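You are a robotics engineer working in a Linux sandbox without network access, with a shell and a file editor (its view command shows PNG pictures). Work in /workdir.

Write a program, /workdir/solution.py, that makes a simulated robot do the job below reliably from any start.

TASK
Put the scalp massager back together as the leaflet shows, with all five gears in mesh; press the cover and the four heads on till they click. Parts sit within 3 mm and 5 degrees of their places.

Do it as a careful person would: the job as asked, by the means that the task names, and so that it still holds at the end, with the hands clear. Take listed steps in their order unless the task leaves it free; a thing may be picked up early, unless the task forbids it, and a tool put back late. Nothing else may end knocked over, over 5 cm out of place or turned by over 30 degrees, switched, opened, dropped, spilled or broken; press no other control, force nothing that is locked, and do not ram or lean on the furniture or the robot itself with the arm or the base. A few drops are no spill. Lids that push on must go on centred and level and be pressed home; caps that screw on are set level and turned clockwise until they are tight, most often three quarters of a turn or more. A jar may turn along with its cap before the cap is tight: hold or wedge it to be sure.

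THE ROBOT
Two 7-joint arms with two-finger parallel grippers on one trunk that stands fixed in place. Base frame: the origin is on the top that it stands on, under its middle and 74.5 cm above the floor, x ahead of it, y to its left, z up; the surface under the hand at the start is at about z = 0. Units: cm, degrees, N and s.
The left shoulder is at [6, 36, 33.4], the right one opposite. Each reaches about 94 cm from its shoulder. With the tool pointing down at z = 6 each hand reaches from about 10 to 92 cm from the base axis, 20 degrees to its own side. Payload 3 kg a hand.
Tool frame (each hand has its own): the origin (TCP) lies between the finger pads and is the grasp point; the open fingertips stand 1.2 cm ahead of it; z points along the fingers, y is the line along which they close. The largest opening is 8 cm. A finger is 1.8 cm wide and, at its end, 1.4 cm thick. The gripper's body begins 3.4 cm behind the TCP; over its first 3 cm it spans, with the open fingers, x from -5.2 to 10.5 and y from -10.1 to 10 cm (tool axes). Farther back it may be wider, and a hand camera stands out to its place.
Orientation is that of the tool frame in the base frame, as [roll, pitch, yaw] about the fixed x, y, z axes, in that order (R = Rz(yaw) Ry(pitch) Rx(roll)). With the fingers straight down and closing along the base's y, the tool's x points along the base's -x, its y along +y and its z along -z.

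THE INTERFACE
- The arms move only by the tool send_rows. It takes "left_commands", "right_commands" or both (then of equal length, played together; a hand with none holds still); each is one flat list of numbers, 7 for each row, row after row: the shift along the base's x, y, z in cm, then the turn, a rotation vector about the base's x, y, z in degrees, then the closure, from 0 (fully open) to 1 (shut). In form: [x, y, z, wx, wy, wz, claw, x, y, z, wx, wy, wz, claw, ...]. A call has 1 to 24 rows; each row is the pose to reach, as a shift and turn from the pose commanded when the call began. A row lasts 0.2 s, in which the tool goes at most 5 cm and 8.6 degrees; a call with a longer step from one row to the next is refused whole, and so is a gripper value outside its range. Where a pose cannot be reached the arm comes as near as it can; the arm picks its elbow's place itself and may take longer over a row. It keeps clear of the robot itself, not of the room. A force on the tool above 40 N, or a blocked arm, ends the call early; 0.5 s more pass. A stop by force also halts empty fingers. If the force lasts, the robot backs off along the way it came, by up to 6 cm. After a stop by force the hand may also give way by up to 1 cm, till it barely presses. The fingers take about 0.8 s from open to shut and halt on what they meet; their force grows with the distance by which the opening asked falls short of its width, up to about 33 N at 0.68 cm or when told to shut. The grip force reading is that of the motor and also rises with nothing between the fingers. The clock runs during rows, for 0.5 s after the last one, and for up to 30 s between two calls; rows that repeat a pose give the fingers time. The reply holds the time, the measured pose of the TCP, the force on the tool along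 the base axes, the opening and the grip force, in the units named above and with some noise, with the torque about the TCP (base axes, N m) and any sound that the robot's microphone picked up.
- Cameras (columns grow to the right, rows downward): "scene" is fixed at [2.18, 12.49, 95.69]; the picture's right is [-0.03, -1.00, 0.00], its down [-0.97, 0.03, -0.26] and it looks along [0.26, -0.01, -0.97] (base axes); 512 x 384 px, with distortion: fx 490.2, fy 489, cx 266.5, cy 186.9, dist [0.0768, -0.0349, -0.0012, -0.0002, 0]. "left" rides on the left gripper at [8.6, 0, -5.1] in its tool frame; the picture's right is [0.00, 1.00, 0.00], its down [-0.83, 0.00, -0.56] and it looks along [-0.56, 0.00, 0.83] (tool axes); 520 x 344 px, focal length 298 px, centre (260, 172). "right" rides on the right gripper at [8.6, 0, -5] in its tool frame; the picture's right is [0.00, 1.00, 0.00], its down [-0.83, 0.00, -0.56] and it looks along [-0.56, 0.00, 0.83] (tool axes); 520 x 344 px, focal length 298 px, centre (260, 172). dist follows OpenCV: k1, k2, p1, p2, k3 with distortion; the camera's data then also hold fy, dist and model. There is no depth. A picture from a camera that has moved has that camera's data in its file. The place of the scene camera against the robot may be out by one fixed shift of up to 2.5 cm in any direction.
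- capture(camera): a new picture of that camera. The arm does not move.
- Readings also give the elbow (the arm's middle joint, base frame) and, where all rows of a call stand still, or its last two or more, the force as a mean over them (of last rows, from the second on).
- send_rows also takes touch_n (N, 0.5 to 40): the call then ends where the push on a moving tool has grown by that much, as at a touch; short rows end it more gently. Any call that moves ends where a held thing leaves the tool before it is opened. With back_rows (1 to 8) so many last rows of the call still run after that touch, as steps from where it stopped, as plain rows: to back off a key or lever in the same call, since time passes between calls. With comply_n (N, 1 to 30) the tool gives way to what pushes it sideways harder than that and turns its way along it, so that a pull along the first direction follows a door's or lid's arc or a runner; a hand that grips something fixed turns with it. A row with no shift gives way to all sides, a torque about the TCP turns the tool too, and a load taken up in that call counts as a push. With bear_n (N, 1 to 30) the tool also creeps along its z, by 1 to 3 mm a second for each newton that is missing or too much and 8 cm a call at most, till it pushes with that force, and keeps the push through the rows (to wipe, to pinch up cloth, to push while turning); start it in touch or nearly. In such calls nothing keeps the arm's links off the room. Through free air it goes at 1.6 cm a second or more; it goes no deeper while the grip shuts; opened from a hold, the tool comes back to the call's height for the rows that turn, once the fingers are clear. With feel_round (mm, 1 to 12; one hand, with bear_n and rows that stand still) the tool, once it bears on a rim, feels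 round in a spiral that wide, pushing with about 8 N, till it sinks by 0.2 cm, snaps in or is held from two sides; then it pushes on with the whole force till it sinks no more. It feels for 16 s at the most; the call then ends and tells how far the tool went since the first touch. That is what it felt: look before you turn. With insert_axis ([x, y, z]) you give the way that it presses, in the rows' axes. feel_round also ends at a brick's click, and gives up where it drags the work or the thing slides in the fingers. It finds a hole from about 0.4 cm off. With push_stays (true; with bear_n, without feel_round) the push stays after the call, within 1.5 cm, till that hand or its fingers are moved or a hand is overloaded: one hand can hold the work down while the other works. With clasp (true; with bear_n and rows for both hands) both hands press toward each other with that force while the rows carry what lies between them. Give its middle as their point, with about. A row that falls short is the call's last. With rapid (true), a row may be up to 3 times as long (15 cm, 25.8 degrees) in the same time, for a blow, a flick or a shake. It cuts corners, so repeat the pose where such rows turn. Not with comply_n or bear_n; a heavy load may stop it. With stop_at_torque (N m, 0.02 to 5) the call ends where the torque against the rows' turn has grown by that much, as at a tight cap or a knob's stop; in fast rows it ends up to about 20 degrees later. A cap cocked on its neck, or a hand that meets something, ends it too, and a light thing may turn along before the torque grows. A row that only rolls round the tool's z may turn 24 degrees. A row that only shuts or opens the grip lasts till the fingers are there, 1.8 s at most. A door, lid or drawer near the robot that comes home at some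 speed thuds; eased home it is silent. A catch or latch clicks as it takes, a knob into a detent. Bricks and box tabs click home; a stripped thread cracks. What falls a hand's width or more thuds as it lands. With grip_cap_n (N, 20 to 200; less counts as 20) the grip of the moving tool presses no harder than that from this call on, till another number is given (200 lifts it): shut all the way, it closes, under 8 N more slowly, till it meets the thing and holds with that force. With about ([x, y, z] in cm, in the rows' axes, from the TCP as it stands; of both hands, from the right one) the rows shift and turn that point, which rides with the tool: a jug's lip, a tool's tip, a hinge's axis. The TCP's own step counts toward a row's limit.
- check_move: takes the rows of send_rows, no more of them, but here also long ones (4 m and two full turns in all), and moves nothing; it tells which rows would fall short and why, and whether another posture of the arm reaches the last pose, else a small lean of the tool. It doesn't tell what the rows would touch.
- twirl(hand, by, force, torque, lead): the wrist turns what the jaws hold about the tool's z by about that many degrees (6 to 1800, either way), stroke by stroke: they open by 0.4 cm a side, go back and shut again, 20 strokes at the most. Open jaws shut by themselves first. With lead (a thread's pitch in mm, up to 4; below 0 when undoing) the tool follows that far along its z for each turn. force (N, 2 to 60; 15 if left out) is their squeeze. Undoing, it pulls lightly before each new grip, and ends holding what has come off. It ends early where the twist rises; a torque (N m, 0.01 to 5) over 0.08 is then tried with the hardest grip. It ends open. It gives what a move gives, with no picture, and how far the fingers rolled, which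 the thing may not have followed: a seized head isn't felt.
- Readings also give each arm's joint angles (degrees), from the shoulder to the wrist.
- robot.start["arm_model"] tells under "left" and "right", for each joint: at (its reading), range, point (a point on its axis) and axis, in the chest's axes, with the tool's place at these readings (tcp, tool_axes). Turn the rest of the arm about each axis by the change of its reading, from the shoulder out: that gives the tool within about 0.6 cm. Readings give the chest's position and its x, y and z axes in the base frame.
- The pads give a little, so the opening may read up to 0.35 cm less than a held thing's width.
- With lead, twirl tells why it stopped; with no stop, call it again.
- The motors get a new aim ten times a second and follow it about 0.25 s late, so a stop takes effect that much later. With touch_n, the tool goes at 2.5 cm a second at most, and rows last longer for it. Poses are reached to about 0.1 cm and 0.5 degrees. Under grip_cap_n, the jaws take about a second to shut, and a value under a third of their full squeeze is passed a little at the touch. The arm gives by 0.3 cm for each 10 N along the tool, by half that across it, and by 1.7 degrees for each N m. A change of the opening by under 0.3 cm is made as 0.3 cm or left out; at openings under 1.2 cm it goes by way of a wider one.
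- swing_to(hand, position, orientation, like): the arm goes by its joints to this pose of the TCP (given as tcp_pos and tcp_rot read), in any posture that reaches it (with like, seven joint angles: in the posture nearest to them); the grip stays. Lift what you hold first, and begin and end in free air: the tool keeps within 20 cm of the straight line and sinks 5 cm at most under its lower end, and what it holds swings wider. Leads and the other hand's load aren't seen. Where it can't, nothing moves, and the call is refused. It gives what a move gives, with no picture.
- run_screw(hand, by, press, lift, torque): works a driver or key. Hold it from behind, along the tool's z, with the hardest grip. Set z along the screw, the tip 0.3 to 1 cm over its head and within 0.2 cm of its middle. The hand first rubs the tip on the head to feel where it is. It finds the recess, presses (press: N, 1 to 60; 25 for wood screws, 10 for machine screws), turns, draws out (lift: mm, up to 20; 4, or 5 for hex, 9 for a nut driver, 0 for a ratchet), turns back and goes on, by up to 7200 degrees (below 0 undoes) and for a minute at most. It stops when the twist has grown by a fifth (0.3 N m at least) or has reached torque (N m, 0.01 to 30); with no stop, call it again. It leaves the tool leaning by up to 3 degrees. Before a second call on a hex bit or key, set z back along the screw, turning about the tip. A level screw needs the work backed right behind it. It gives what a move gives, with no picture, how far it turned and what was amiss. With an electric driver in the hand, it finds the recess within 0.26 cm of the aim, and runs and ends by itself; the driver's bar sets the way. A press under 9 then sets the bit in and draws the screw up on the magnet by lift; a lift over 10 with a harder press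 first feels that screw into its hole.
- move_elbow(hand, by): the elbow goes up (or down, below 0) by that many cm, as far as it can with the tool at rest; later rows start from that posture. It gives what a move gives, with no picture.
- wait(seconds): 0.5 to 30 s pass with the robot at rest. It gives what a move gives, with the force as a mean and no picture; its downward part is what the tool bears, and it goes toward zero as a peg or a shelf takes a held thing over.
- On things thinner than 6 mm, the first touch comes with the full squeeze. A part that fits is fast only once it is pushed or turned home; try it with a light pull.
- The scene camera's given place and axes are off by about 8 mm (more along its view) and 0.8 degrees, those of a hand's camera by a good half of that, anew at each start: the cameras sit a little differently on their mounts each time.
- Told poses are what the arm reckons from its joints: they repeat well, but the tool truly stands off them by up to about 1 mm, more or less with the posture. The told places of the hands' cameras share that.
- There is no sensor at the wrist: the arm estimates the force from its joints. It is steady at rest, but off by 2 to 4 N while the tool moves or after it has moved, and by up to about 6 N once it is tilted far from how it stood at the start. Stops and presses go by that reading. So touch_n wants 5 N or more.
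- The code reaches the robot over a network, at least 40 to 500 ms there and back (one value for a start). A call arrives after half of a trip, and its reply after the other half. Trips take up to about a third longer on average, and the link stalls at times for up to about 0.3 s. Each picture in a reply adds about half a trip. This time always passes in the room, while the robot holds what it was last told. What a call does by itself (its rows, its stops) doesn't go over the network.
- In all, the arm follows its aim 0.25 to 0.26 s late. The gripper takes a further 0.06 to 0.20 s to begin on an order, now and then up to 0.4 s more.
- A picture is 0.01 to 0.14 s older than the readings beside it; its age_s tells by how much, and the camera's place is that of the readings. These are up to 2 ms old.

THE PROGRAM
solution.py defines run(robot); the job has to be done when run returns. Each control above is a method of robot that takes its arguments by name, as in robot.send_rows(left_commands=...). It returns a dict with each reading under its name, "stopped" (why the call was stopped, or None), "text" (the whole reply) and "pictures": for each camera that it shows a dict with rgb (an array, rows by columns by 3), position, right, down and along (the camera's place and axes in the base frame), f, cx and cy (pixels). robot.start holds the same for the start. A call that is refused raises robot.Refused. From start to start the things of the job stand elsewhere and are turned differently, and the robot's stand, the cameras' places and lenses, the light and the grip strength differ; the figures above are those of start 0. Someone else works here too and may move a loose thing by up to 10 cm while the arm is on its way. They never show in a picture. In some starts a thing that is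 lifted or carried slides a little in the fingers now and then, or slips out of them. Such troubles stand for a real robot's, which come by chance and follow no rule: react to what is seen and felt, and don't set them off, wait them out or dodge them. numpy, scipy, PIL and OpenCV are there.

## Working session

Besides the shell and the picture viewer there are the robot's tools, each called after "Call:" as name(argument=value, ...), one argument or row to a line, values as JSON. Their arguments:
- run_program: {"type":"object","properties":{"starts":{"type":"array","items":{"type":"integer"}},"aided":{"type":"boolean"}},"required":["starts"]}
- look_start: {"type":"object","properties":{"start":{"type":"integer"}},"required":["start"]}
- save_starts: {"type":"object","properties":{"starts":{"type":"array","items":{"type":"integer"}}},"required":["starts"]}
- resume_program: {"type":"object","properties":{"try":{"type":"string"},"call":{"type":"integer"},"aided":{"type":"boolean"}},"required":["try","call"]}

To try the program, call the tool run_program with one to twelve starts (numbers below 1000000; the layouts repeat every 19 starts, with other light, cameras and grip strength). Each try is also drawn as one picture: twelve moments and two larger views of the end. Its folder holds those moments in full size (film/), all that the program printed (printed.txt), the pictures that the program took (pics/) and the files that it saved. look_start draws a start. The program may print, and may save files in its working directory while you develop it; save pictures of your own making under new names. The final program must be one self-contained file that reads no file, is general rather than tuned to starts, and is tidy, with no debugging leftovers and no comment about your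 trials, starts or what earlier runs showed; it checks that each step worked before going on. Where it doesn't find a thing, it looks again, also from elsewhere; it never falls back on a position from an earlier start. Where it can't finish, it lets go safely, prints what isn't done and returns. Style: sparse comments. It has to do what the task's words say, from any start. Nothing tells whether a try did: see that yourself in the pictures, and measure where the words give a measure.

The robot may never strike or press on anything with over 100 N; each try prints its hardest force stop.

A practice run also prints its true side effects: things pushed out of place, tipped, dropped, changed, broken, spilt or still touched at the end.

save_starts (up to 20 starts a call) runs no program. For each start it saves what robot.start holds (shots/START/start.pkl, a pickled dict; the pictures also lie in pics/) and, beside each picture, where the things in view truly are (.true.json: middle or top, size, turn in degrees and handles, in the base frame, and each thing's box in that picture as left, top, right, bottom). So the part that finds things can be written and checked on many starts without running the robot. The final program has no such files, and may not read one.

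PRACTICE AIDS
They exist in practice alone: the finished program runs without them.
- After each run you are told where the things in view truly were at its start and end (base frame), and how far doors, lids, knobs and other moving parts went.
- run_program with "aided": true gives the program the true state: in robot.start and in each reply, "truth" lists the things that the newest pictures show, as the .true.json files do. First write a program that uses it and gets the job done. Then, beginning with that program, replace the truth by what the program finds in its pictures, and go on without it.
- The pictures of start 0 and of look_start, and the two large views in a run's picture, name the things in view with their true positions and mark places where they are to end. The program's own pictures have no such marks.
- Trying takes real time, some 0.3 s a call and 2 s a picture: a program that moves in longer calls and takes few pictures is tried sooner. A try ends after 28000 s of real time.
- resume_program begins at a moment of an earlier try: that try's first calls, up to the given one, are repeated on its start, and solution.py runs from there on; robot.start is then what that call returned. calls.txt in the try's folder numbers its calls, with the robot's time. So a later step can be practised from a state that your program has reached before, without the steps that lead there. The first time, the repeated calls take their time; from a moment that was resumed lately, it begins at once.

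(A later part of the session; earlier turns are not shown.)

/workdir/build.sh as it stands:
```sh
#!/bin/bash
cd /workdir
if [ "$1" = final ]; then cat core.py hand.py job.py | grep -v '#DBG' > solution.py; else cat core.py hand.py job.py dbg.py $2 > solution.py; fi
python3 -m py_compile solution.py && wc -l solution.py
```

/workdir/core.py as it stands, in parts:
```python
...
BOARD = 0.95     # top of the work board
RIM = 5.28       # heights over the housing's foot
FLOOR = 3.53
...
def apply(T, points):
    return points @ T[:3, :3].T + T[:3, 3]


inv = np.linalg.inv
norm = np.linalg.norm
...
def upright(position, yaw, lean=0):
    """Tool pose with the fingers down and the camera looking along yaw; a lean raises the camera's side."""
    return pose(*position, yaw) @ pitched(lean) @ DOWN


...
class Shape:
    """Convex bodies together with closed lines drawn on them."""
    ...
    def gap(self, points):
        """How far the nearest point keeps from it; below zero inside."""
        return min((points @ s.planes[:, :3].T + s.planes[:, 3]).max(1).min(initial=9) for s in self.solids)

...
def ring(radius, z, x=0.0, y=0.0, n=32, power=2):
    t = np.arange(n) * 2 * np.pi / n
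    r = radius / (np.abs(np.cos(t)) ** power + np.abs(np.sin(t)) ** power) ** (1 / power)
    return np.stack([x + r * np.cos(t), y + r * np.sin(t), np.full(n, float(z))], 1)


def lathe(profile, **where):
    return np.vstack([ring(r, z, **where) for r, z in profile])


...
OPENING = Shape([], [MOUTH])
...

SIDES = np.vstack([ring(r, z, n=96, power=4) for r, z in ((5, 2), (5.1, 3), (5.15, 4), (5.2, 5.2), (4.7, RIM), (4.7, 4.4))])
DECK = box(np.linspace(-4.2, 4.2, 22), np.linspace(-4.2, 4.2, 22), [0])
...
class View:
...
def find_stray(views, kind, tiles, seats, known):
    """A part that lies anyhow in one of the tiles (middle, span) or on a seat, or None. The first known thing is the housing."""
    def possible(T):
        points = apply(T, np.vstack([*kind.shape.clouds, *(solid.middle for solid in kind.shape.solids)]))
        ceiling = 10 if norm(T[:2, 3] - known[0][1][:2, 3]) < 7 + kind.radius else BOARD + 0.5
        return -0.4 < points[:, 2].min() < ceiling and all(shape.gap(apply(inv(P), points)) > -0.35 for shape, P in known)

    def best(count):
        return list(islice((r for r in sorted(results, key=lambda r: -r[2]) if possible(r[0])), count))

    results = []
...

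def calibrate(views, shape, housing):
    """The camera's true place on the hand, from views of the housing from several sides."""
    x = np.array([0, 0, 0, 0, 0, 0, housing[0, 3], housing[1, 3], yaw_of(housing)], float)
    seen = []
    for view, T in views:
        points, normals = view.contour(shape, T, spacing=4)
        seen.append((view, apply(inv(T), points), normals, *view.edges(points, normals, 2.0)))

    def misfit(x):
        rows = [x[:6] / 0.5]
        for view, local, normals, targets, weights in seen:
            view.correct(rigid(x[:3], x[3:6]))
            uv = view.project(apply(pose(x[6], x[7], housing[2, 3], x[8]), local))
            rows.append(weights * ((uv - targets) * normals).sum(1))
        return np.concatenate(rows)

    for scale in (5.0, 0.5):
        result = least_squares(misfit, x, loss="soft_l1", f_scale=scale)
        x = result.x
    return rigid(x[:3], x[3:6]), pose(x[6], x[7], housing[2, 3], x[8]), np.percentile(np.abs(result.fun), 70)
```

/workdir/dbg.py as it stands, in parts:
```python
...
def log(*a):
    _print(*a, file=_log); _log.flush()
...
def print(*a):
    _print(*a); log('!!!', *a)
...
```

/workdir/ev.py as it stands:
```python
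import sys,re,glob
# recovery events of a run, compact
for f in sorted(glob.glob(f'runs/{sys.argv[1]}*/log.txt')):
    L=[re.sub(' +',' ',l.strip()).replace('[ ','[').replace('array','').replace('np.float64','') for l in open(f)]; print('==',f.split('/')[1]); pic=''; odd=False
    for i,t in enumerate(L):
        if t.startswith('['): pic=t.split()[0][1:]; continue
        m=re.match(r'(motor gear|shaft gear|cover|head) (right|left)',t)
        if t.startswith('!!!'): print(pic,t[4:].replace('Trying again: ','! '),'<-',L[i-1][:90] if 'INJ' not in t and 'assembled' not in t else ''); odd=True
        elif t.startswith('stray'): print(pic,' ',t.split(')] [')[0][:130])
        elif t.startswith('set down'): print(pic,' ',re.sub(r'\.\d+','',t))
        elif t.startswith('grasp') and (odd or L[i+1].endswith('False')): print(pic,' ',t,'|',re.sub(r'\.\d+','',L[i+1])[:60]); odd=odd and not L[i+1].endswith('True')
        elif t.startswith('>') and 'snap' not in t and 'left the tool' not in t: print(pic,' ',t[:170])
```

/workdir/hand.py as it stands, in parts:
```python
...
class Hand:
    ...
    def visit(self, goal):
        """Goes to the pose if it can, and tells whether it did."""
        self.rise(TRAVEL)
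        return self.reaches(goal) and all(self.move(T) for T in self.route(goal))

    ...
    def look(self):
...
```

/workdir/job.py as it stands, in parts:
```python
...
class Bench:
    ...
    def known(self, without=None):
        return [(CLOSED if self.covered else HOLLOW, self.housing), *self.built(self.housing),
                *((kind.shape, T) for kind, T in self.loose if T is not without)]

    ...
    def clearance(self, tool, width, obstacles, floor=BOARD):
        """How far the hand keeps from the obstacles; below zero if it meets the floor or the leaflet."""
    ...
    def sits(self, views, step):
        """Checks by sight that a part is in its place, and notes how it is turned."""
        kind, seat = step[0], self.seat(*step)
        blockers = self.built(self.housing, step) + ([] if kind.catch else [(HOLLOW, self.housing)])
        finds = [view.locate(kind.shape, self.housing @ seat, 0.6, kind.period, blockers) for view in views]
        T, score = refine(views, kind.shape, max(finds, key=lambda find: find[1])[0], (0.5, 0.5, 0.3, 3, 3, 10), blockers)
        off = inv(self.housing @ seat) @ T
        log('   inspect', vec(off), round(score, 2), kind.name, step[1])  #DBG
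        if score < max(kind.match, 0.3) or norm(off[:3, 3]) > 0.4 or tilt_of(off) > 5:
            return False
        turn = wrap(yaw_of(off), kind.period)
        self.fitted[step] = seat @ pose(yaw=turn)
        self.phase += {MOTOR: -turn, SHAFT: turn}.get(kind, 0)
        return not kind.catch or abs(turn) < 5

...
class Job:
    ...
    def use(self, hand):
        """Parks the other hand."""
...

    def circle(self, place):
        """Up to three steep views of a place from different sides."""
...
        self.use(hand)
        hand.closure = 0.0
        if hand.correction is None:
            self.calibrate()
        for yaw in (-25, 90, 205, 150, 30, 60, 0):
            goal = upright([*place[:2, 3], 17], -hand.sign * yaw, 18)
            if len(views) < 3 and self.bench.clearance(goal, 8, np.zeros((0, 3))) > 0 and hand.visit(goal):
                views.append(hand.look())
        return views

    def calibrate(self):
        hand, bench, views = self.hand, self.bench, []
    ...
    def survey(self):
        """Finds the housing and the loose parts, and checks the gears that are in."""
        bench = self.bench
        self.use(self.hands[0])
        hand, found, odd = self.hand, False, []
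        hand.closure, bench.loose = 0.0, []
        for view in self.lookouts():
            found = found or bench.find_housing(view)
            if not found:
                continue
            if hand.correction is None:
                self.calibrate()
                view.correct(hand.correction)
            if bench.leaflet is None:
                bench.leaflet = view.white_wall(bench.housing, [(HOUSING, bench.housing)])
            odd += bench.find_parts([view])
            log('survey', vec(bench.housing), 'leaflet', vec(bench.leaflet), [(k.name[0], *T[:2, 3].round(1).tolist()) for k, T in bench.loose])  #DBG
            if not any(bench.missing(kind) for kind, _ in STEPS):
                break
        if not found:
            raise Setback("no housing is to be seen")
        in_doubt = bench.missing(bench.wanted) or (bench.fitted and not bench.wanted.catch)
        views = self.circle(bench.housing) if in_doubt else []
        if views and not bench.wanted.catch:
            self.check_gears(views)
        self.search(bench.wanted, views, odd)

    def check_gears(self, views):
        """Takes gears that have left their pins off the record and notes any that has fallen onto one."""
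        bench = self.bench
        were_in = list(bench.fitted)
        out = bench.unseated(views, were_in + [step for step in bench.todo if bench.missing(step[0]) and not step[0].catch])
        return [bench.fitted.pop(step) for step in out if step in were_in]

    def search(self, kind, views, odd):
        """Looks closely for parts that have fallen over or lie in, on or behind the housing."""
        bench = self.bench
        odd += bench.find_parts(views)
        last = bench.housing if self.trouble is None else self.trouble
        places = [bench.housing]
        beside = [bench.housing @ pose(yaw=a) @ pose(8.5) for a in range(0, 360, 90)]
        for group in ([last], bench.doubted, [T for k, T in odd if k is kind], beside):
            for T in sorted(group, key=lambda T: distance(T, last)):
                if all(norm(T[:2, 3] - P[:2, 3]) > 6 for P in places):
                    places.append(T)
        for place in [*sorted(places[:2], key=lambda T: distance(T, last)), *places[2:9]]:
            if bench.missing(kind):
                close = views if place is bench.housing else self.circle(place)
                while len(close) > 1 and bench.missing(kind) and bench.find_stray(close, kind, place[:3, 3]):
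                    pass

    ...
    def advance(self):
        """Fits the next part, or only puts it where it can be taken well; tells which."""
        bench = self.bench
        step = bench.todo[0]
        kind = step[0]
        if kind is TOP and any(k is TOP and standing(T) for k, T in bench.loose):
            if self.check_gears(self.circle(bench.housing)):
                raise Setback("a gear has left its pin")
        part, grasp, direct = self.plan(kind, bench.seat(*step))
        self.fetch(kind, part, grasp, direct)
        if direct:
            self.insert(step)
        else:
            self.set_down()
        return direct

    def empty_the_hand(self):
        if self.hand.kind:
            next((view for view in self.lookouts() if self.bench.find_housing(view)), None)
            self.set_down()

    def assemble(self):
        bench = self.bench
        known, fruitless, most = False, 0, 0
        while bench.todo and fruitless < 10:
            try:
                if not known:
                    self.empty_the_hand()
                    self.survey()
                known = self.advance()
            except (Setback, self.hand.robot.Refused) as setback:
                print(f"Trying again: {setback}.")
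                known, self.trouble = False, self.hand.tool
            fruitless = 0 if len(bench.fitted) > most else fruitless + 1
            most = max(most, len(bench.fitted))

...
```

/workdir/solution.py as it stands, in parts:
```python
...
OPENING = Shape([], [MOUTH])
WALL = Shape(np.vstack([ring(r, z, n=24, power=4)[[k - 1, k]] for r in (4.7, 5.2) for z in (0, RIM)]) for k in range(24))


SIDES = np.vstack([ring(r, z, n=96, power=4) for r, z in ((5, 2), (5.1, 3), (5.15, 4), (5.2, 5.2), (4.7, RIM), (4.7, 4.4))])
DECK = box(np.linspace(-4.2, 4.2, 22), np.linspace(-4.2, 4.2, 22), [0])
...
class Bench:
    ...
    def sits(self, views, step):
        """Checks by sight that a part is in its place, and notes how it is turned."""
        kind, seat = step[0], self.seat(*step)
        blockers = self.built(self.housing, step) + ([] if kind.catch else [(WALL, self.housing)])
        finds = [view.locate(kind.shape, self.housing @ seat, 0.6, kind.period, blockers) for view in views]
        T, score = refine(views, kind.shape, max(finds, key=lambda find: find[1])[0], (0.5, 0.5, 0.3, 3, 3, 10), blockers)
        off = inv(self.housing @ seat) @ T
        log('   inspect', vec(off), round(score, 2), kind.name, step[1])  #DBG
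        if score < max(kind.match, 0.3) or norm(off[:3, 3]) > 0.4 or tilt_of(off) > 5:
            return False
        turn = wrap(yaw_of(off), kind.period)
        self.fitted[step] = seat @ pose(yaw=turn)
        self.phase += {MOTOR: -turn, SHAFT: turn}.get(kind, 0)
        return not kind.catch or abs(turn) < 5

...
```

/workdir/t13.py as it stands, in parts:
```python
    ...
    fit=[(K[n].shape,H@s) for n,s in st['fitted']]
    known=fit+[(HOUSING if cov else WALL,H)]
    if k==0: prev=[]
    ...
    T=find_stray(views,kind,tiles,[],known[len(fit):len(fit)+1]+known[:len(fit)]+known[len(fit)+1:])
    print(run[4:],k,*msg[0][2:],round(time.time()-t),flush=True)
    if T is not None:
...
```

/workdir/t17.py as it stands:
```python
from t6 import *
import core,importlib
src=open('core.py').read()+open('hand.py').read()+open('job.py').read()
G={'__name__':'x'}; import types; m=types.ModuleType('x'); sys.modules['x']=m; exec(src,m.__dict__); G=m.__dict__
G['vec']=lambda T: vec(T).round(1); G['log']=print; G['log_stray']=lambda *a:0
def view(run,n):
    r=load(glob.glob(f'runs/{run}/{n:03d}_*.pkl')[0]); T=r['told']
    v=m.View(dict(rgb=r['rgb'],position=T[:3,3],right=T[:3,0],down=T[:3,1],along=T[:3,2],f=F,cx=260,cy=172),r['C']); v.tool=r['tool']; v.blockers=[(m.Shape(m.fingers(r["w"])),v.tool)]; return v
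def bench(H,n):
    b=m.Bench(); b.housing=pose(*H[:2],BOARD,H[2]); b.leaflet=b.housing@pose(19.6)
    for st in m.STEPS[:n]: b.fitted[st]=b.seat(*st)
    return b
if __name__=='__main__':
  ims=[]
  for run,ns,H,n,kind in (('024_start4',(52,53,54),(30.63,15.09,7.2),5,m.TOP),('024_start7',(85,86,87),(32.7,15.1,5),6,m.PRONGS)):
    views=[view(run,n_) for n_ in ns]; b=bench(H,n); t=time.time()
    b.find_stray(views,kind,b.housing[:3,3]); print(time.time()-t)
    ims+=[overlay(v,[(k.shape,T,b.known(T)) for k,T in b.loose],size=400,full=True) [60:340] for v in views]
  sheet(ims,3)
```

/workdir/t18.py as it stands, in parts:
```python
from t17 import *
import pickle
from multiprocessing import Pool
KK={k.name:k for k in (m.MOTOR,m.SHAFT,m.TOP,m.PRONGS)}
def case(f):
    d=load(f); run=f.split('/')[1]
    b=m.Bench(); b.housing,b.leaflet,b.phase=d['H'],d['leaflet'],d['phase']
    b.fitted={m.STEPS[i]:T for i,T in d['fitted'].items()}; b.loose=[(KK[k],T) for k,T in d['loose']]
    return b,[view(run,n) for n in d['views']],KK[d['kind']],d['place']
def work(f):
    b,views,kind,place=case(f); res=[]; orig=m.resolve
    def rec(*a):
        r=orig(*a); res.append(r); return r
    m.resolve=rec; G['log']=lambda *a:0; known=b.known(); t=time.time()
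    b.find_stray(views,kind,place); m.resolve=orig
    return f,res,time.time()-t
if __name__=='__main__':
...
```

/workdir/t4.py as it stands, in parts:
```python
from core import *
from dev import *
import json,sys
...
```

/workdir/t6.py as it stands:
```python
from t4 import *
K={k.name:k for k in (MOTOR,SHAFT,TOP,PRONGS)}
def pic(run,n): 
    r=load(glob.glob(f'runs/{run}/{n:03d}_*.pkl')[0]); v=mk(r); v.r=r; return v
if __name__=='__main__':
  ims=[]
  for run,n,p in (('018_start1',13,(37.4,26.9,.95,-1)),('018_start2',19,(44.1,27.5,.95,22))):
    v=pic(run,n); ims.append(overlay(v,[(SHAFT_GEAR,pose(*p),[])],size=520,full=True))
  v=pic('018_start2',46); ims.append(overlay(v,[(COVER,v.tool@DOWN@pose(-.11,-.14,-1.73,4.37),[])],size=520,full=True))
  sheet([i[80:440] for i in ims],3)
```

```bash
cd /workdir && python3 ev.py 028 | cut -c1-150 | grep -v 'tier 0.6'
```

```text
== 028_start13
8   > right 66.0 at [27.94 25.98 16.04] for [28. 26. 7.5] w 1.29 ['right hand out of reach, approached as far as the arm can: row 5 (row 5: the arm wo
8 ! the right hand was held up on its way. <- > right 66.0 at [27.94 25.98 16.04] for [28. 26. 7.5] w 1.29 ['right hand out of reach, ap
9   set down [31 -1 1. 0. -0. 30] tilt 0 lean 0 yaw 0 w 1
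10   grasp right 35 1 gap 0.86 cost -1.39 w 1.4 yaw 119 lean 0 tier 0.08 | motor gear right [31 -0 0 0. 0. -0] True
19 ! INJECTED shaft gear 1 on board. <- 
28   stray shaft gear [(([36.88, 27.3 , 2.72, 138.22, 9.51, -80.49]), 117, (0.4)
28   grasp right 5 1 gap 0.92 cost 0.13 w 3.6 yaw 18 lean 21 tier 0.25 | shaft gear right [36 27 2 138 9 -80] False
30 SCRAMBLED <- found [36.85 27.27 2.75 137.7 9.42 -80.64] 0.51 moved [-0.11 0. 0.03 0.09 -0.74 1.41]
30   set down [33 26 2 90 68 -73] tilt 102 lean 0 yaw 74 w 3
39   stray shaft gear [(([33.76, 25.82, 2.77, 113.54, 47.03, -46.38]), 117, (0.39)
39   grasp right 30 1 gap 1.92 cost 0.0 w 3.6 yaw 69 lean 17 tier 0.08 | shaft gear right [33 25 2 113 47 -46] False
41   set down [39 31 2 142 -24 -88] tilt 116 lean 16 yaw 0 w 3
50   stray shaft gear [(([39.84, 30.71, 2.74, 146.63, -24.4 , -88.5 ]), 118, (0.49)
50   grasp right 20 1 gap 0.42 cost -0.21 w 1.3 yaw -2 lean 22 tier 0.25 | shaft gear right [39 30 2 146 -24 -88 ] False
52   set down [38 30 2 -4 57 46] tilt 56 lean 40 yaw 210 w 1
58   grasp right 36 1 gap 2.13 cost -1.93 w 1.3 yaw 11 lean 0 tier 0.08 | shaft gear right [43 27 0 -0. -0. -4] True
67   > right 674.9 at [43.08 28.08 8.04] for [43. 28. 7.5] w 1.17 []
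67 ! the right hand was held up on its way. <- > right 674.9 at [43.08 28.08 8.04] for [43. 28. 7.5] w 1.17 []
67   > right 676.7 at [42.95 27.96 12.46] for [43.08 28.08 13. ] w 1.17 []
68   set down [27 26 1. -0. -0. -134] tilt 0 lean 0 yaw 0 w 1
72   grasp right 35 1 gap 0.67 cost -1.3 w 1.3 yaw 121 lean 0 tier 0.08 | shaft gear right [28 26 0 0. -0. -15] True
81 ! INJECTED shaft gear 3 on board. <- 
90   stray shaft gear [(([35.52, 31.71, 2.79, 120.81, 71.63, -82.27]), 117, (0.42)
90   grasp right 40 1 gap 1.9 cost -0.59 w 3.6 yaw 46 lean 22 tier 0.25 | shaft gear right [35 31 2 120 71 -82] False
92 SCRAMBLED <- found [35.47 31.65 2.75 120.55 71.58 -82.23] 0.57 moved [0. -0.02 0.02 -0.24 -0.44 -1.18]
92   set down [47 26 2 -117 -2 100] tilt 96 lean 0 yaw -18 w 3
100   stray shaft gear [(([46.93, 26.27, 2.93, -141.57, 31.21, 84.95]), 118, (0.37)
100   grasp right 14 1 gap 0.6 cost -0.44 w 1.3 yaw -27 lean 24 tier 0.25 | shaft gear right [46 26 2 -141 31 84] False
102   set down [34 30 2 -5 67 -8] tilt 68 lean 28 yaw 180 w 1
108   grasp right 36 1 gap 0.75 cost -1.35 w 1.3 yaw 33 lean 0 tier 0.08 | shaft gear right [33 31. 0 -0. -0. -14] True
121   > left 1231.9 at [33.05 30.93 20.61] for [33. 31. 7.5] w 1.17 ["left hand out of reach, approached as far as the arm can: row 2 (row 2: the arm 
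121 ! the left hand was held up on its way. <- > left 1231.9 at [33.05 30.93 20.61] for [33. 31. 7.5] w 1.17 ["left hand out of reach, ap
122   set down [39 30 1. 0. 0. 39] tilt 0 lean 0 yaw 0 w 1
126   grasp right 35 1 gap 2.5 cost -1.97 w 1.3 yaw 121 lean 0 tier 0.08 | shaft gear right [38 30 0 0. -0. 11] True
138 assembled up to stop <- 
== 028_start8
8   > right 52.2 at [28.02 26. 17.11] for [28. 26. 7.5] w 1.3 ['right hand out of reach, approached as far as the arm can: row 5 (row 5: the arm would
8 ! the right hand was held up on its way. <- > right 52.2 at [28.02 26. 17.11] for [28. 26. 7.5] w 1.3 ['right hand out of reach, appro
9   set down [32 29 1. 0. -0. 30] tilt 0 lean 0 yaw 0 w 1
10   grasp right 35 1 gap 1.87 cost -1.54 w 1.4 yaw 144 lean 0 tier 0.08 | motor gear right [32 29 0 -0. 0. 1] True
19   > right 136.8 at [29.97 28.02 16.6 ] for [30. 28. 7.5] w 1.12 ['right hand out of reach, approached as far as the arm can: row 5 (row 5: the arm 
19 ! the right hand was held up on its way. <- > right 136.8 at [29.97 28.02 16.6 ] for [30. 28. 7.5] w 1.12 ['right hand out of reach, a
20   set down [29 27 1. 0. 0. -52] tilt 0 lean 0 yaw 0 w 1
24   grasp right 35 1 gap 1.09 cost -1.51 w 1.3 yaw 61 lean 0 tier 0.08 | shaft gear right [30 28. 0 0. -0. 9] True
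33   > right 226.7 at [44.12 27.11 7.99] for [44. 27. 7.5] w 1.15 []
33 ! the right hand was held up on its way. <- > right 226.7 at [44.12 27.11 7.99] for [44. 27. 7.5] w 1.15 []
33   > right 228.3 at [44.01 27.02 12.5 ] for [44.12 27.11 13. ] w 1.15 []
34   set down [29 28. 1. -0. 0. -110] tilt 0 lean 0 yaw 0 w 1
38   grasp right 35 1 gap 0.75 cost -1.33 w 1.3 yaw 156 lean 0 tier 0.08 | shaft gear right [30. 27 0 0. -0. -15] True
47 ! INJECTED shaft gear 3 on board. <- 
56   stray shaft gear [(([30.96, 28.53, 2.78, 137.76, 62.55, -91.26]), 118, (0.35)
56   grasp right 76 5 gap 2.91 cost 0.06 w 3.6 yaw 17 lean 21 tier 0.08 | shaft gear right [30 28 2 137 62 -91] False
58   > right 425.9 at [31.99 31.34 10.95] for [32.4 32.29 13. ] w 3.46 ['right hand out of reach, approached as far as the arm can: row 10 (row 10: th
58 SCRAMBLED <- > right 425.9 at [31.99 31.34 10.95] for [32.4 32.29 13. ] w 3.46 ['right hand out of reac
58   set down [36 37 3 27 139 -49] tilt 132 lean 0 yaw 117 w 3
62   grasp left 35 1 gap 2.5 cost -1.98 w 1.3 yaw -128 lean 0 tier 0.08 | [63 calibrate t=479]
72   grasp left 36 1 gap 8.94 cost -1.98 w 1.3 yaw -34 lean 0 tier 0.08 | shaft gear left [35 41 0 -0. 0. 3] True
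74 ! the shaft gear is not where it was. <- found [35.77 43.07 0.95 -0. -0. 8.59] 0.17 moved [-0.14 0.31 -0. -0. -0. 2.31]
80   stray shaft gear [(([32.02, 9.27, 5.57, -50.75, 72.09, 75.77]), 80, (0.05)
82   stray shaft gear [(([34.5 , 12.88, 6.33, -0. , -0. , -23.57]), 0, 0.0
85   stray shaft gear [(([28.55, -8.86, 1.76, 64.07, 94.28, -71.61]), 103, (0.07)
88   stray shaft gear [(([28.49, -8.52, 2.64, 76.97, 61.61, -53.43]), 94, (0.09)
91   stray shaft gear [(([21.83, -8.33, 1.53, 43.65, 86.09, -102.11]), 81, (0.11)
94   stray shaft gear [(([34.2 , 14.37, 5.26, -100.73, -144.31, -0.3 ]), 176, (0.43)
94   grasp right 11 1 gap -0.28 cost 3.11 w 3.6 yaw 0 lean 4 tier -0.3 | shaft gear right [34 14 5 -100 -144 -0 ] False
96   > right 831.1 at [34.02 14.43 6.51] for [34.01 14.32 5.72] w 4.25 []
96 ! the fingers did not close on the shaft gear. <- > right 831.1 at [34.02 14.43 6.51] for [34.01 14.32 5.72] w 4.25 []
102   stray shaft gear [(([29.49, 13.42, 4.01, 114.49, -23.71, -109.29]), 92, (0.01)
106   stray shaft gear [(([35.84, 11.13, 4.84, -8.69, 7.37, -36.68]), 11, (0.02)
109   stray shaft gear [(([19.87, -7.97, 1.92, -11.69, 114.2 , -5.05]), 115, (0.1)
112   stray shaft gear [(([27.69, -8.36, 2.6 , 47.47, 90.26, -88.46]), 89, (0.09)
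115   stray shaft gear [(([29.12, 15.47, 4.88, 17.83, 77.94, 12.5 ]), 80, (0.02)
115 ! no shaft gear is to be seen. <- stray shaft gear [(([29.12, 15.47, 4.88, 17.83, 77.94, 12.5 ]), 80, (0.02))] [((0.02), 0),
124   stray shaft gear [(([28.84, 15.31, 3.67, 2.63, 82.41, -3.02]), 82, (0.03)
124   stray shaft gear [(([29.01, 15.49, 5.54, 11.33, 76.92, 10.64]), 78, (0.02)
127   stray shaft gear [(([34.48, 12.88, 6.33, -0. , 0. , -20.93]), 0, 0.0
130   stray shaft gear [(([37.76, 12.52, 2.93, -2.77, -2.14, -25.36]), 3, (0.02)
133   stray shaft gear [(([19.71, -7.35, 3. , -0.8 , 94.89, -1.06]), 95, (0.1)
136   stray shaft gear [(([29.63, -8.65, 2.67, 71.28, 87.74, -76.68]), 101, (0.06)
139   stray shaft gear [(([29.4 , -8.82, 1.6 , 80.44, 79.79, -60.74]), 105, (0.08)
139 ! no shaft gear is to be seen. <- stray shaft gear [(([29.4 , -8.82, 1.6 , 80.44, 79.79, -60.74]), 105, (0.08))] [((0.08), 2
148   stray shaft gear [(([38.37, -9.34, 2.21, 82.49, 60.96, -62.55]), 95, (0.05)
148   stray shaft gear [(([29.11, 11.71, 4.59, -21.04, 82.98, -5.99]), 86, (0.01)
152   stray shaft gear [(([27.66, -8.28, 2.94, 70.53, 74.26, -69.79]), 94, (0.09)
154   stray shaft gear [(([34.48, 12.87, 6.33, -0. , 0. , -21.08]), 0, 0.0
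157   stray shaft gear [(([33.34, 14.16, 10.18, 102.05, 90.28, -15.77]), 135, (0.02)
160   stray shaft gear [(([34.41, 14.11, 4.86, -5.44, 17.92, 167.84]), 13, (0.15)
163   stray shaft gear [(([34.1 , 14.35, 5.42, -91.44, -138.99, -8.34]), 165, (0.29)
163   grasp right 1 1 gap -0.3 cost 3.25 w 3.6 yaw 84 lean 9 tier -0.3 | shaft gear right [34 14 5 -91 -138 -8] False
164 ! the shaft gear is not where it was. <- found [34.26 14.05 5.39 -93.79 -137.06 -7.54] 0.17 moved [-0.33 0.03 -0.06 0.37 0.03 2.13]
170   stray shaft gear [(([37.69, 11.25, 1.71, 4.89, -8.2 , -20.19]), 10, (0.02)
174   stray shaft gear [(([19.78, -2.84, 2.75, -21.37, 96.76, -19.41]), 98, (0.01)
176   stray shaft gear [(([34.48, 12.88, 6.33, -0. , -0. , -20.81]), 0, 0.0
179   stray shaft gear [(([40.57, -6.83, 2.99, -33.12, 80.65, 46.08]), 84, (0.09)
182   stray shaft gear [(([28.2 , -8.68, 2.02, 90.72, 40.14, -37.28]), 97, (0.07)
185   stray shaft gear [(([34.12, 14.45, 5.21, 168.15, -12.01, 2.19]), 168, (0.23)
185 ! neither hand can get at a shaft gear. <- stray shaft gear [(([34.12, 14.45, 5.21, 168.15, -12.01, 2.19]), 168, (0.23))] [((0.23), 3
194   stray shaft gear [(([33.24, 9.58, 5.8 , -46.25, 123.5 , 82.36]), 112, (0.1)
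194   stray shaft gear [(([29.48, 13.45, 4.37, 112.43, -26.23, -108.13]), 92, (0.01)
198   stray shaft gear [(([19.75, -2.95, 2.9 , -14.95, 94.81, -15.87]), 96, (0.01)
201   stray shaft gear [(([34.28, -8.86, 1.47, 85.42, 72.83, -56.62]), 105, (0.06)
205   stray shaft gear [(([22.38, -8.58, 1.82, 69.25, 76.17, -67.7 ]), 95, (0.06)
208   stray shaft gear [(([38.42, 14.57, 6.58, -146.78, -7.88, 98.11]), 112, (0.07)
208 ! no shaft gear is to be seen. <- stray shaft gear [(([38.42, 14.57, 6.58, -146.78, -7.88, 98.11]), 112, (0.07))] [((0.07), 
217   stray shaft gear [(([34.21, 17.43, 7. , 73.89, 128.81, -57. ]), 133, (0.08)
217   stray shaft gear [(([29.73, 11.83, 4.24, -125.39, -24.64, 122.35]), 92, (0.02)
221   stray shaft gear [(([34.12, 14.43, 4.14, 4.71, 3.37, 170.89]), 4, (0.09)
224   stray shaft gear [(([29. , 15.17, 4.98, 6.79, 83.12, 3.12]), 83, (0.03)
227   stray shaft gear [(([34.2 , 14.34, 5.28, -102.87, -145.41, -2.53]), 178, (0.55)
227   grasp right 9 1 gap -0.24 cost 2.93 w 3.6 yaw -1 lean 24 tier -0.3 | shaft gear right [34 14 5 -102 -145 -2] False
228   > right 2454.9 at [32.14 14.31 9.55] for [32.77 14.38 8.03] w 4.25 []
228 ! the fingers met something on their way to the shaft gear. <- > right 2454.9 at [32.14 14.31 9.55] for [32.77 14.38 8.03] w 4.25 []
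234   stray shaft gear [(([32.89, 18.3 , 7.35, 103.55, 80.8 , -39.4 ]), 126, (0.06)
238   stray shaft gear [(([19.73, -5.64, 2.78, -12.63, 94.99, -14.33]), 95, (0.03)
240   stray shaft gear [(([4.84, 27.2 , 1.55, 78.36, -61.54, 43.64]), 96, (0.05)
243   stray shaft gear [(([52.43, 9.71, 2.53, 8.99, 71.2 , 10.2 ]), 72, (0.05)
246   stray shaft gear [(([23.22, -8.64, 1.8 , 77.86, 69.89, -61.17]), 98, (0.08)
249   stray shaft gear [(([29.2 , -8.32, 1.83, 60.49, 60.83, -70.43]), 79, (0.07)
249 ! no shaft gear is to be seen. <- stray shaft gear [(([29.2 , -8.32, 1.83, 60.49, 60.83, -70.43]), 79, (0.07))] [((0.07), 2)
258   stray shaft gear [(([28.92, -8.34, 1.62, 57.36, 65.84, -77.99]), 79, (0.06)
258   stray shaft gear [(([30.8 , 9.78, 4.54, -25.66, 79.63, 78.29]), 76, (0.05)
262   stray shaft gear [(([22.88, -8.26, 1.42, 66.97, -43.58, 52.64]), 76, (0.1)
265   stray shaft gear [(([52.63, 9.69, 2.94, -0.41, 85.45, -0.99]), 85, (0.04)
268   stray shaft gear [(([19.13, -7.16, 2.32, -6.13, 79.83, -18.51]), 80, (0.04)
271   stray shaft gear [(([19.85, 0.78, 3.12, -9.06, 99.99, -8.95]), 100, (0.02)
272 ! no shaft gear is to be seen. <- [272 circle t=3008.7]
272 Not in place: shaft gear, cover, head, head, head, head <- !!! Trying again: no shaft gear is to be seen.
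```

```bash
cd /workdir && export OMP_NUM_THREADS=1 OPENBLAS_NUM_THREADS=1; python3 - <<'E'
s=open('core.py').read()
old='''WALL = Shape(np.vstack([ring(r, z, n=24, power=4)[[k - 1, k]] for r in (4.7, 5.2) for z in (0, RIM)]) for k in range(24))


'''
assert old in s
s=s.replace(old,'''WALLS = [np.vstack([ring(r, z, n=24, power=4)[[k - 1, k]] for r in (4.7, 5.2) for z in (0, RIM)]) for k in range(24)]
HOLLOW = Shape([*WALLS, lathe([(4.9, 0), (4.9, FLOOR - 0.25)], n=24, power=4)])

''')
open('core.py','w').write(s)
s=open('job.py').read()
s=s.replace("else WALL,","else HOLLOW,").replace("[(WALL, self.housing)]","[(HOLLOW, self.housing)]")
assert 'WALL' not in s
old=s[s.index('    def circle('):s.index('    def calibrate(')]
s=s.replace(old,'''    def circle(self, place):
        """Up to three steep views of a place from different sides."""
        hand, views = self.hands[int(place[1, 3] > 33)], []
        self.use(hand)
        hand.closure = 0.0
        if hand.correction is None:
            self.calibrate()
        for yaw in (-25, 90, 205, 150, 30, 60, 0):
            goal = upright([*place[:2, 3], 17], -hand.sign * yaw, 18)
            if len(views) < 3 and self.bench.clearance(goal, 8, np.zeros((0, 3))) > 0 and hand.visit(goal):
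                views.append(hand.look())
        return views

''')
s=s.replace('''            self.use(self.hands[0])
            if self.check_gears(self.circle''','''            if self.check_gears(self.circle''')
open('job.py','w').write(s)
E
cat > t22.py <<'E'
from t18 import *
for f in sys.argv[1:]:
    for g in sorted(glob.glob(f))[-1:]:
        b,views,kind,place=case(g); t=time.time(); print(g,b.find_stray(views,kind,place),round(time.time()-t))
E
python3 t22.py 'runs/028_start8/stray_094*' 'runs/028_start8/stray_227*' > a.out & python3 t22.py 'runs/025_start10/stray_046*' 'runs/025_start8/stray_032*'; wait; cat a.out; grep -n 'survey\|part shaft' runs/028_start8/log.txt | sed -n '14,30p' | cut -c1-200
```

```text
   stray shaft gear [(array([ 29.6,  13.3,   6.3,   3.7, 117.8, -20.5]), 117, np.float64(0.51))] [(np.float64(0.51), 14), (np.float64(0.5), 13), (np.float64(0.5), 13)]
runs/025_start10/stray_046_6_44.pkl True 51
   stray motor gear [(array([33.3, 15.9,  4.5, -1. ,  0.8, 47.4]), 1, np.float64(0.5))] [(np.float64(0.5), 13), (np.float64(0.49), 13), (np.float64(0.49), 13)]
runs/025_start8/stray_032_9_30.pkl True 33
   stray shaft gear [(array([ 34. ,  14.6,   4.9,   0.2,   4.3, -69.8]), 4, np.float64(0.19))] [(np.float64(0.19), 4), (np.float64(0.03), 0), (np.float64(0.0), 0)]
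runs/028_start8/stray_094_5_92.pkl False 51
   stray shaft gear [(array([ 34.1,  14.5,   4.7,   0.1,   1.5, -68.5]), 1, np.float64(0.3))] [(np.float64(0.3), 7), (np.float64(0.05), 1), (np.float64(0.05), 1)]
runs/028_start8/stray_227_5_225.pkl True 54
89:      part shaft gear [30.1 28. ] 0.42 1 True
90:      part shaft gear [44.1 34.1] 0.36 1 True
91:      part shaft gear [36.6 34.3] 0.36 1 True
92:      part shaft gear [44.  26.6] 0.32 1 True
98:survey [34.25 14.32  0.95 -0.    0.   -0.97] leaflet [53.95 13.97  0.95  0.    0.   -0.9 ] [('s', 30.1, 28.0), ('s', 44.1, 34.1), ('s', 36.6, 34.3), ('s', 44.0, 26.6), ('c', 44.6, -1.9), ('h', 26.9
144:      part shaft gear [30.  27.9] 0.37 1 True
145:      part shaft gear [44.1 34.1] 0.36 1 True
146:      part shaft gear [36.6 34.2] 0.34 1 True
152:survey [34.23 14.3   0.95  0.    0.   -0.92] leaflet [53.95 13.97  0.95  0.    0.   -0.9 ] [('s', 30.0, 27.9), ('s', 44.1, 34.1), ('s', 36.6, 34.2), ('c', 44.5, -2.0), ('h', 33.9, -5.2), ('h', 26.
194:      part shaft gear [44.1 34.1] 0.33 1 True
195:      part shaft gear [28.7 27.1] 0.2 1 False
196:      part shaft gear [28.8 27.2] 0.19 1 False
197:      part shaft gear [29.4 27.6] 0.12 1 False
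203:survey [34.21 14.33  0.95 -0.   -0.   -0.71] leaflet [53.95 13.97  0.95  0.    0.   -0.9 ] [('s', 44.1, 34.1), ('c', 44.5, -2.0), ('h', 26.9, -5.1), ('h', 33.9, -5.2), ('h', 27.0, 1.9), ('h', 34.0
205:survey [34.21 14.33  0.95 -0.   -0.   -0.71] leaflet [53.95 13.97  0.95  0.    0.   -0.9 ] [('s', 44.1, 34.1), ('c', 44.5, -2.0), ('h', 26.9, -5.1), ('h', 33.9, -5.2), ('h', 27.0, 1.9), ('h', 34.0
207:      part shaft gear [30.6 27.7] 0.1 1 False
208:survey [34.21 14.33  0.95 -0.   -0.   -0.71] leaflet [53.95 13.97  0.95  0.    0.   -0.9 ] [('s', 44.1, 34.1), ('c', 44.5, -2.0), ('h', 26.9, -5.1), ('h', 33.9, -5.2), ('h', 27.0, 1.9), ('h', 34.0
```

```bash
cd /workdir && export OMP_NUM_THREADS=1 OPENBLAS_NUM_THREADS=1; python3 - <<'E'
s=open('core.py').read()
old=s[s.index('    def possible(T):'):s.index('    def best(count):')]
s=s.replace(old,'''    def possible(T):
        points = apply(T, np.vstack(kind.shape.clouds))
        cores = apply(T, np.array([solid.middle for solid in kind.shape.solids if solid.radius > 0.6]))
        ceiling = 10 if norm(T[:2, 3] - known[0][1][:2, 3]) < 7 + kind.radius else BOARD + 0.5
        return -0.4 < points[:, 2].min() < ceiling and all(
            shape.gap(apply(inv(P), points)) > -0.35 and shape.gap(apply(inv(P), cores)) > 0 for shape, P in known)

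''')
open('core.py','w').write(s)
E
python3 t22.py 'runs/028_start8/stray_163*' 'runs/028_start8/stray_227*' 'runs/025_start3/stray_053*' > a.out & python3 t22.py 'runs/025_start10/stray_046*' 'runs/025_start8/stray_032*'; python3 t17.py; wait; cat a.out; ls -d runs/021*
```

```text
   stray shaft gear [(array([ 29.6,  13.3,   6.3,   3.7, 117.8, -20.5]), 117, np.float64(0.51))] [(np.float64(0.51), 14), (np.float64(0.5), 13), (np.float64(0.5), 13)]
runs/025_start10/stray_046_6_44.pkl True 55
   stray motor gear [(array([33.3, 15.9,  4.5, -1. ,  0.8, 47.4]), 1, np.float64(0.5))] [(np.float64(0.5), 13), (np.float64(0.49), 13), (np.float64(0.49), 13)]
runs/025_start8/stray_032_9_30.pkl True 31
   stray cover [(array([30.7, 15.1,  6.4,  0.6, -0. ,  7. ]), 1, np.float64(0.87))] [(np.float64(0.87), 33), (np.float64(0.87), 33), (np.float64(0.87), 33)]
52.52391529083252
   stray head [(array([ 34.1,  10.2,   6.6,  -0.1,   0.1, -85.2]), 0, np.float64(0.55))] [(np.float64(0.55), 14), (np.float64(0.55), 14), (np.float64(0.55), 14)]
35.94517469406128
   stray shaft gear [(array([ 29.7,  15. ,   7.7, -22.9,  96.9, -15.2]), 99, np.float64(0.05))] [(np.float64(0.05), 1), (np.float64(-0.01), 0), (np.float64(-0.03), -1)]
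runs/028_start8/stray_163_5_161.pkl False 55
   stray shaft gear [(array([ 30. ,  14.2,   6. ,   7.3, 108.2,   3. ]), 108, np.float64(0.05))] [(np.float64(0.05), 1), (np.float64(-0.0), 0), (np.float64(-0.02), -1)]
runs/028_start8/stray_227_5_225.pkl False 50
   stray shaft gear [(array([ 37.6,  15.9,   6.9,  37.5,  84.5, -14.1]), 92, np.float64(0.53))] [(np.float64(0.53), 13), (np.float64(0.53), 13), (np.float64(0.52), 13)]
runs/025_start3/stray_053_5_51.pkl True 49
runs/021_start10
runs/021_start11
runs/021_start4
runs/021_start6
runs/021_start7
runs/021_start9
```

```bash
cd /workdir && export OMP_NUM_THREADS=1 OPENBLAS_NUM_THREADS=1; sed -i 's/HOUSING if cov else WALL/HOUSING if cov else HOLLOW/' t13.py; sed -i "s/print(run\[4:\],k,\*msg\[0\]\[2:\],round(time.time()-t),flush=True)/print(run[4:],k,kind.name,re.sub(r'np.float64|array| +',' ',str(msg[0][2])),T is not None,round(time.time()-t),flush=True)/" t13.py; (python3 t13.py '021_start[14]' pics/b1.png > a.out 2>&1 & python3 t13.py '021_start[679]' pics/b2.png > b.out 2>&1; wait); cat a.out b.out
```

```text
start10 0 shaft gear [( ([30.2, 15.6, 5.6]), 116,  (0.49))] True 34
start10 1 shaft gear [( ([32.2, 18.6, 7. ]), 45,  (0.4))] True 37
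start10 2 shaft gear [( ([36.3, 19.3, 9.1]), 62,  (0.05))] False 40
start11 0 shaft gear [( ([30.7, 12.9, 5.6]), 116,  (0.49))] True 37
start11 1 shaft gear [( ([33.8, 12.9, 5.6]), 116,  (0.48))] True 42
start4 0 shaft gear [( ([28.2, 16.1, 5.6]), 118,  (0.51))] True 36
start4 1 shaft gear [( ([29.8, 12. , 6.1]), 99,  (0.36))] True 36
start4 2 shaft gear [( ([30.8, 8.2, 1.3]), 98,  (0.01))] False 34
start6 0 shaft gear [( ([32.9, 16.9, 2.7]), 1,  (0.17))] False 28
start6 1 shaft gear [( ([28.4, 7.3, 5.6]), 117,  (0.46))] True 30
start6 2 shaft gear [( ([33.2, 12.8, 6.4]), 86,  (0.41))] True 34
start7 0 head [( ([32.8, 10.9, 7.9]), 90,  (0.53))] True 31
start7 1 head [( ([29.4, 14.6, 8.1]), 0,  (0.63))] True 39
start7 2 head [( ([32.9, 7.9, 2.4]), 0,  (0.46))] True 45
start9 0 shaft gear [( ([38.5, 15.9, 4.1]), 99,  (0.03))] False 30
start9 1 shaft gear [( ([31.1, 16.5, 6.5]), 82,  (0.43))] True 29
start9 2 shaft gear [( ([28.3, 13.7, 5.6]), 117,  (0.51))] True 30
```

```bash
cd /workdir && export OMP_NUM_THREADS=1 OPENBLAS_NUM_THREADS=1; python3 - <<'E'
import sys; sys.argv=['x','none','x']
from t6 import *
import re
rows=[]
for run,k in (('021_start10',2),('021_start4',2),('021_start6',0),('021_start9',0)):
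    L=open(f'runs/{run}/log.txt').read().split('\n'); idx=[i for i,l in enumerate(L) if l.startswith('DROP')][k]
    ns=[int(x.split('[')[1].split()[0]) for x in L[idx+1:idx+8] if 'run t=' in x][:3]
    rows.append(np.hstack([np.ascontiguousarray(pic(run,n).rgb[::-1,::-1][:270]) for n in ns]))
cv2.imwrite('pics/v1.png',cv2.resize(np.vstack(rows),None,fx=.85,fy=.85,interpolation=cv2.INTER_AREA)[...,::-1])
E
```

```text
(no output)
```

View /workdir/pics/v1.png

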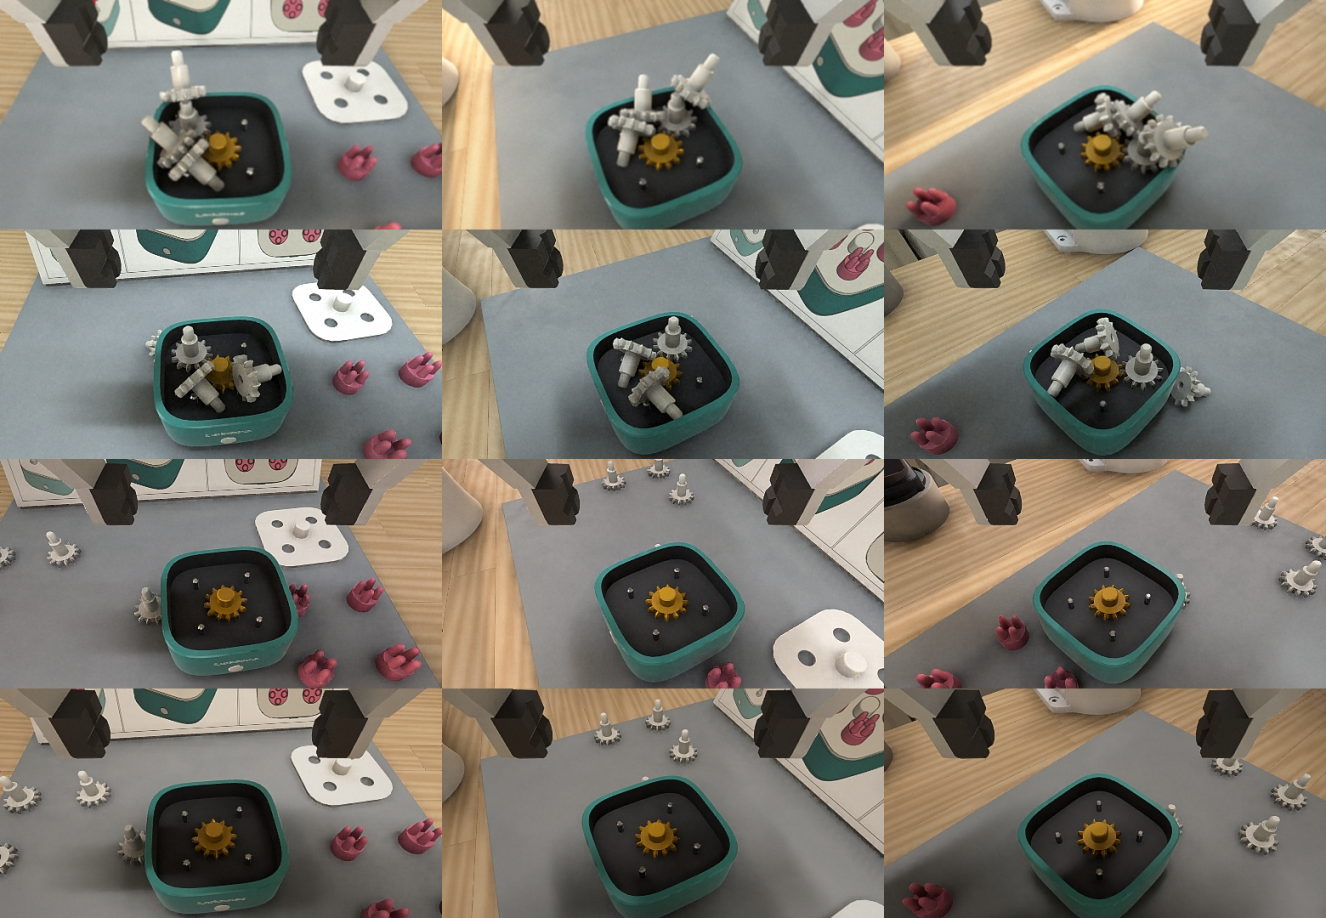

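```bash
cd /workdir && python3 - <<'E'
s=open('job.py').read()
old="for group in ([last], bench.doubted, [T for k, T in odd if k is kind], beside):"
assert old in s
s=s.replace(old,"for group in ([last], bench.doubted, [T for k, T in odd if k is kind] + beside):")
s=s.replace('''            self.empty_the_hand()
            self.use(self.hands[0])
            if not undone:''','''            self.empty_the_hand()
            self.use(self.hands[0])
            if not undone:''')
open('job.py','w').write(s)
E
./build.sh
```

```text
1392 solution.py
```

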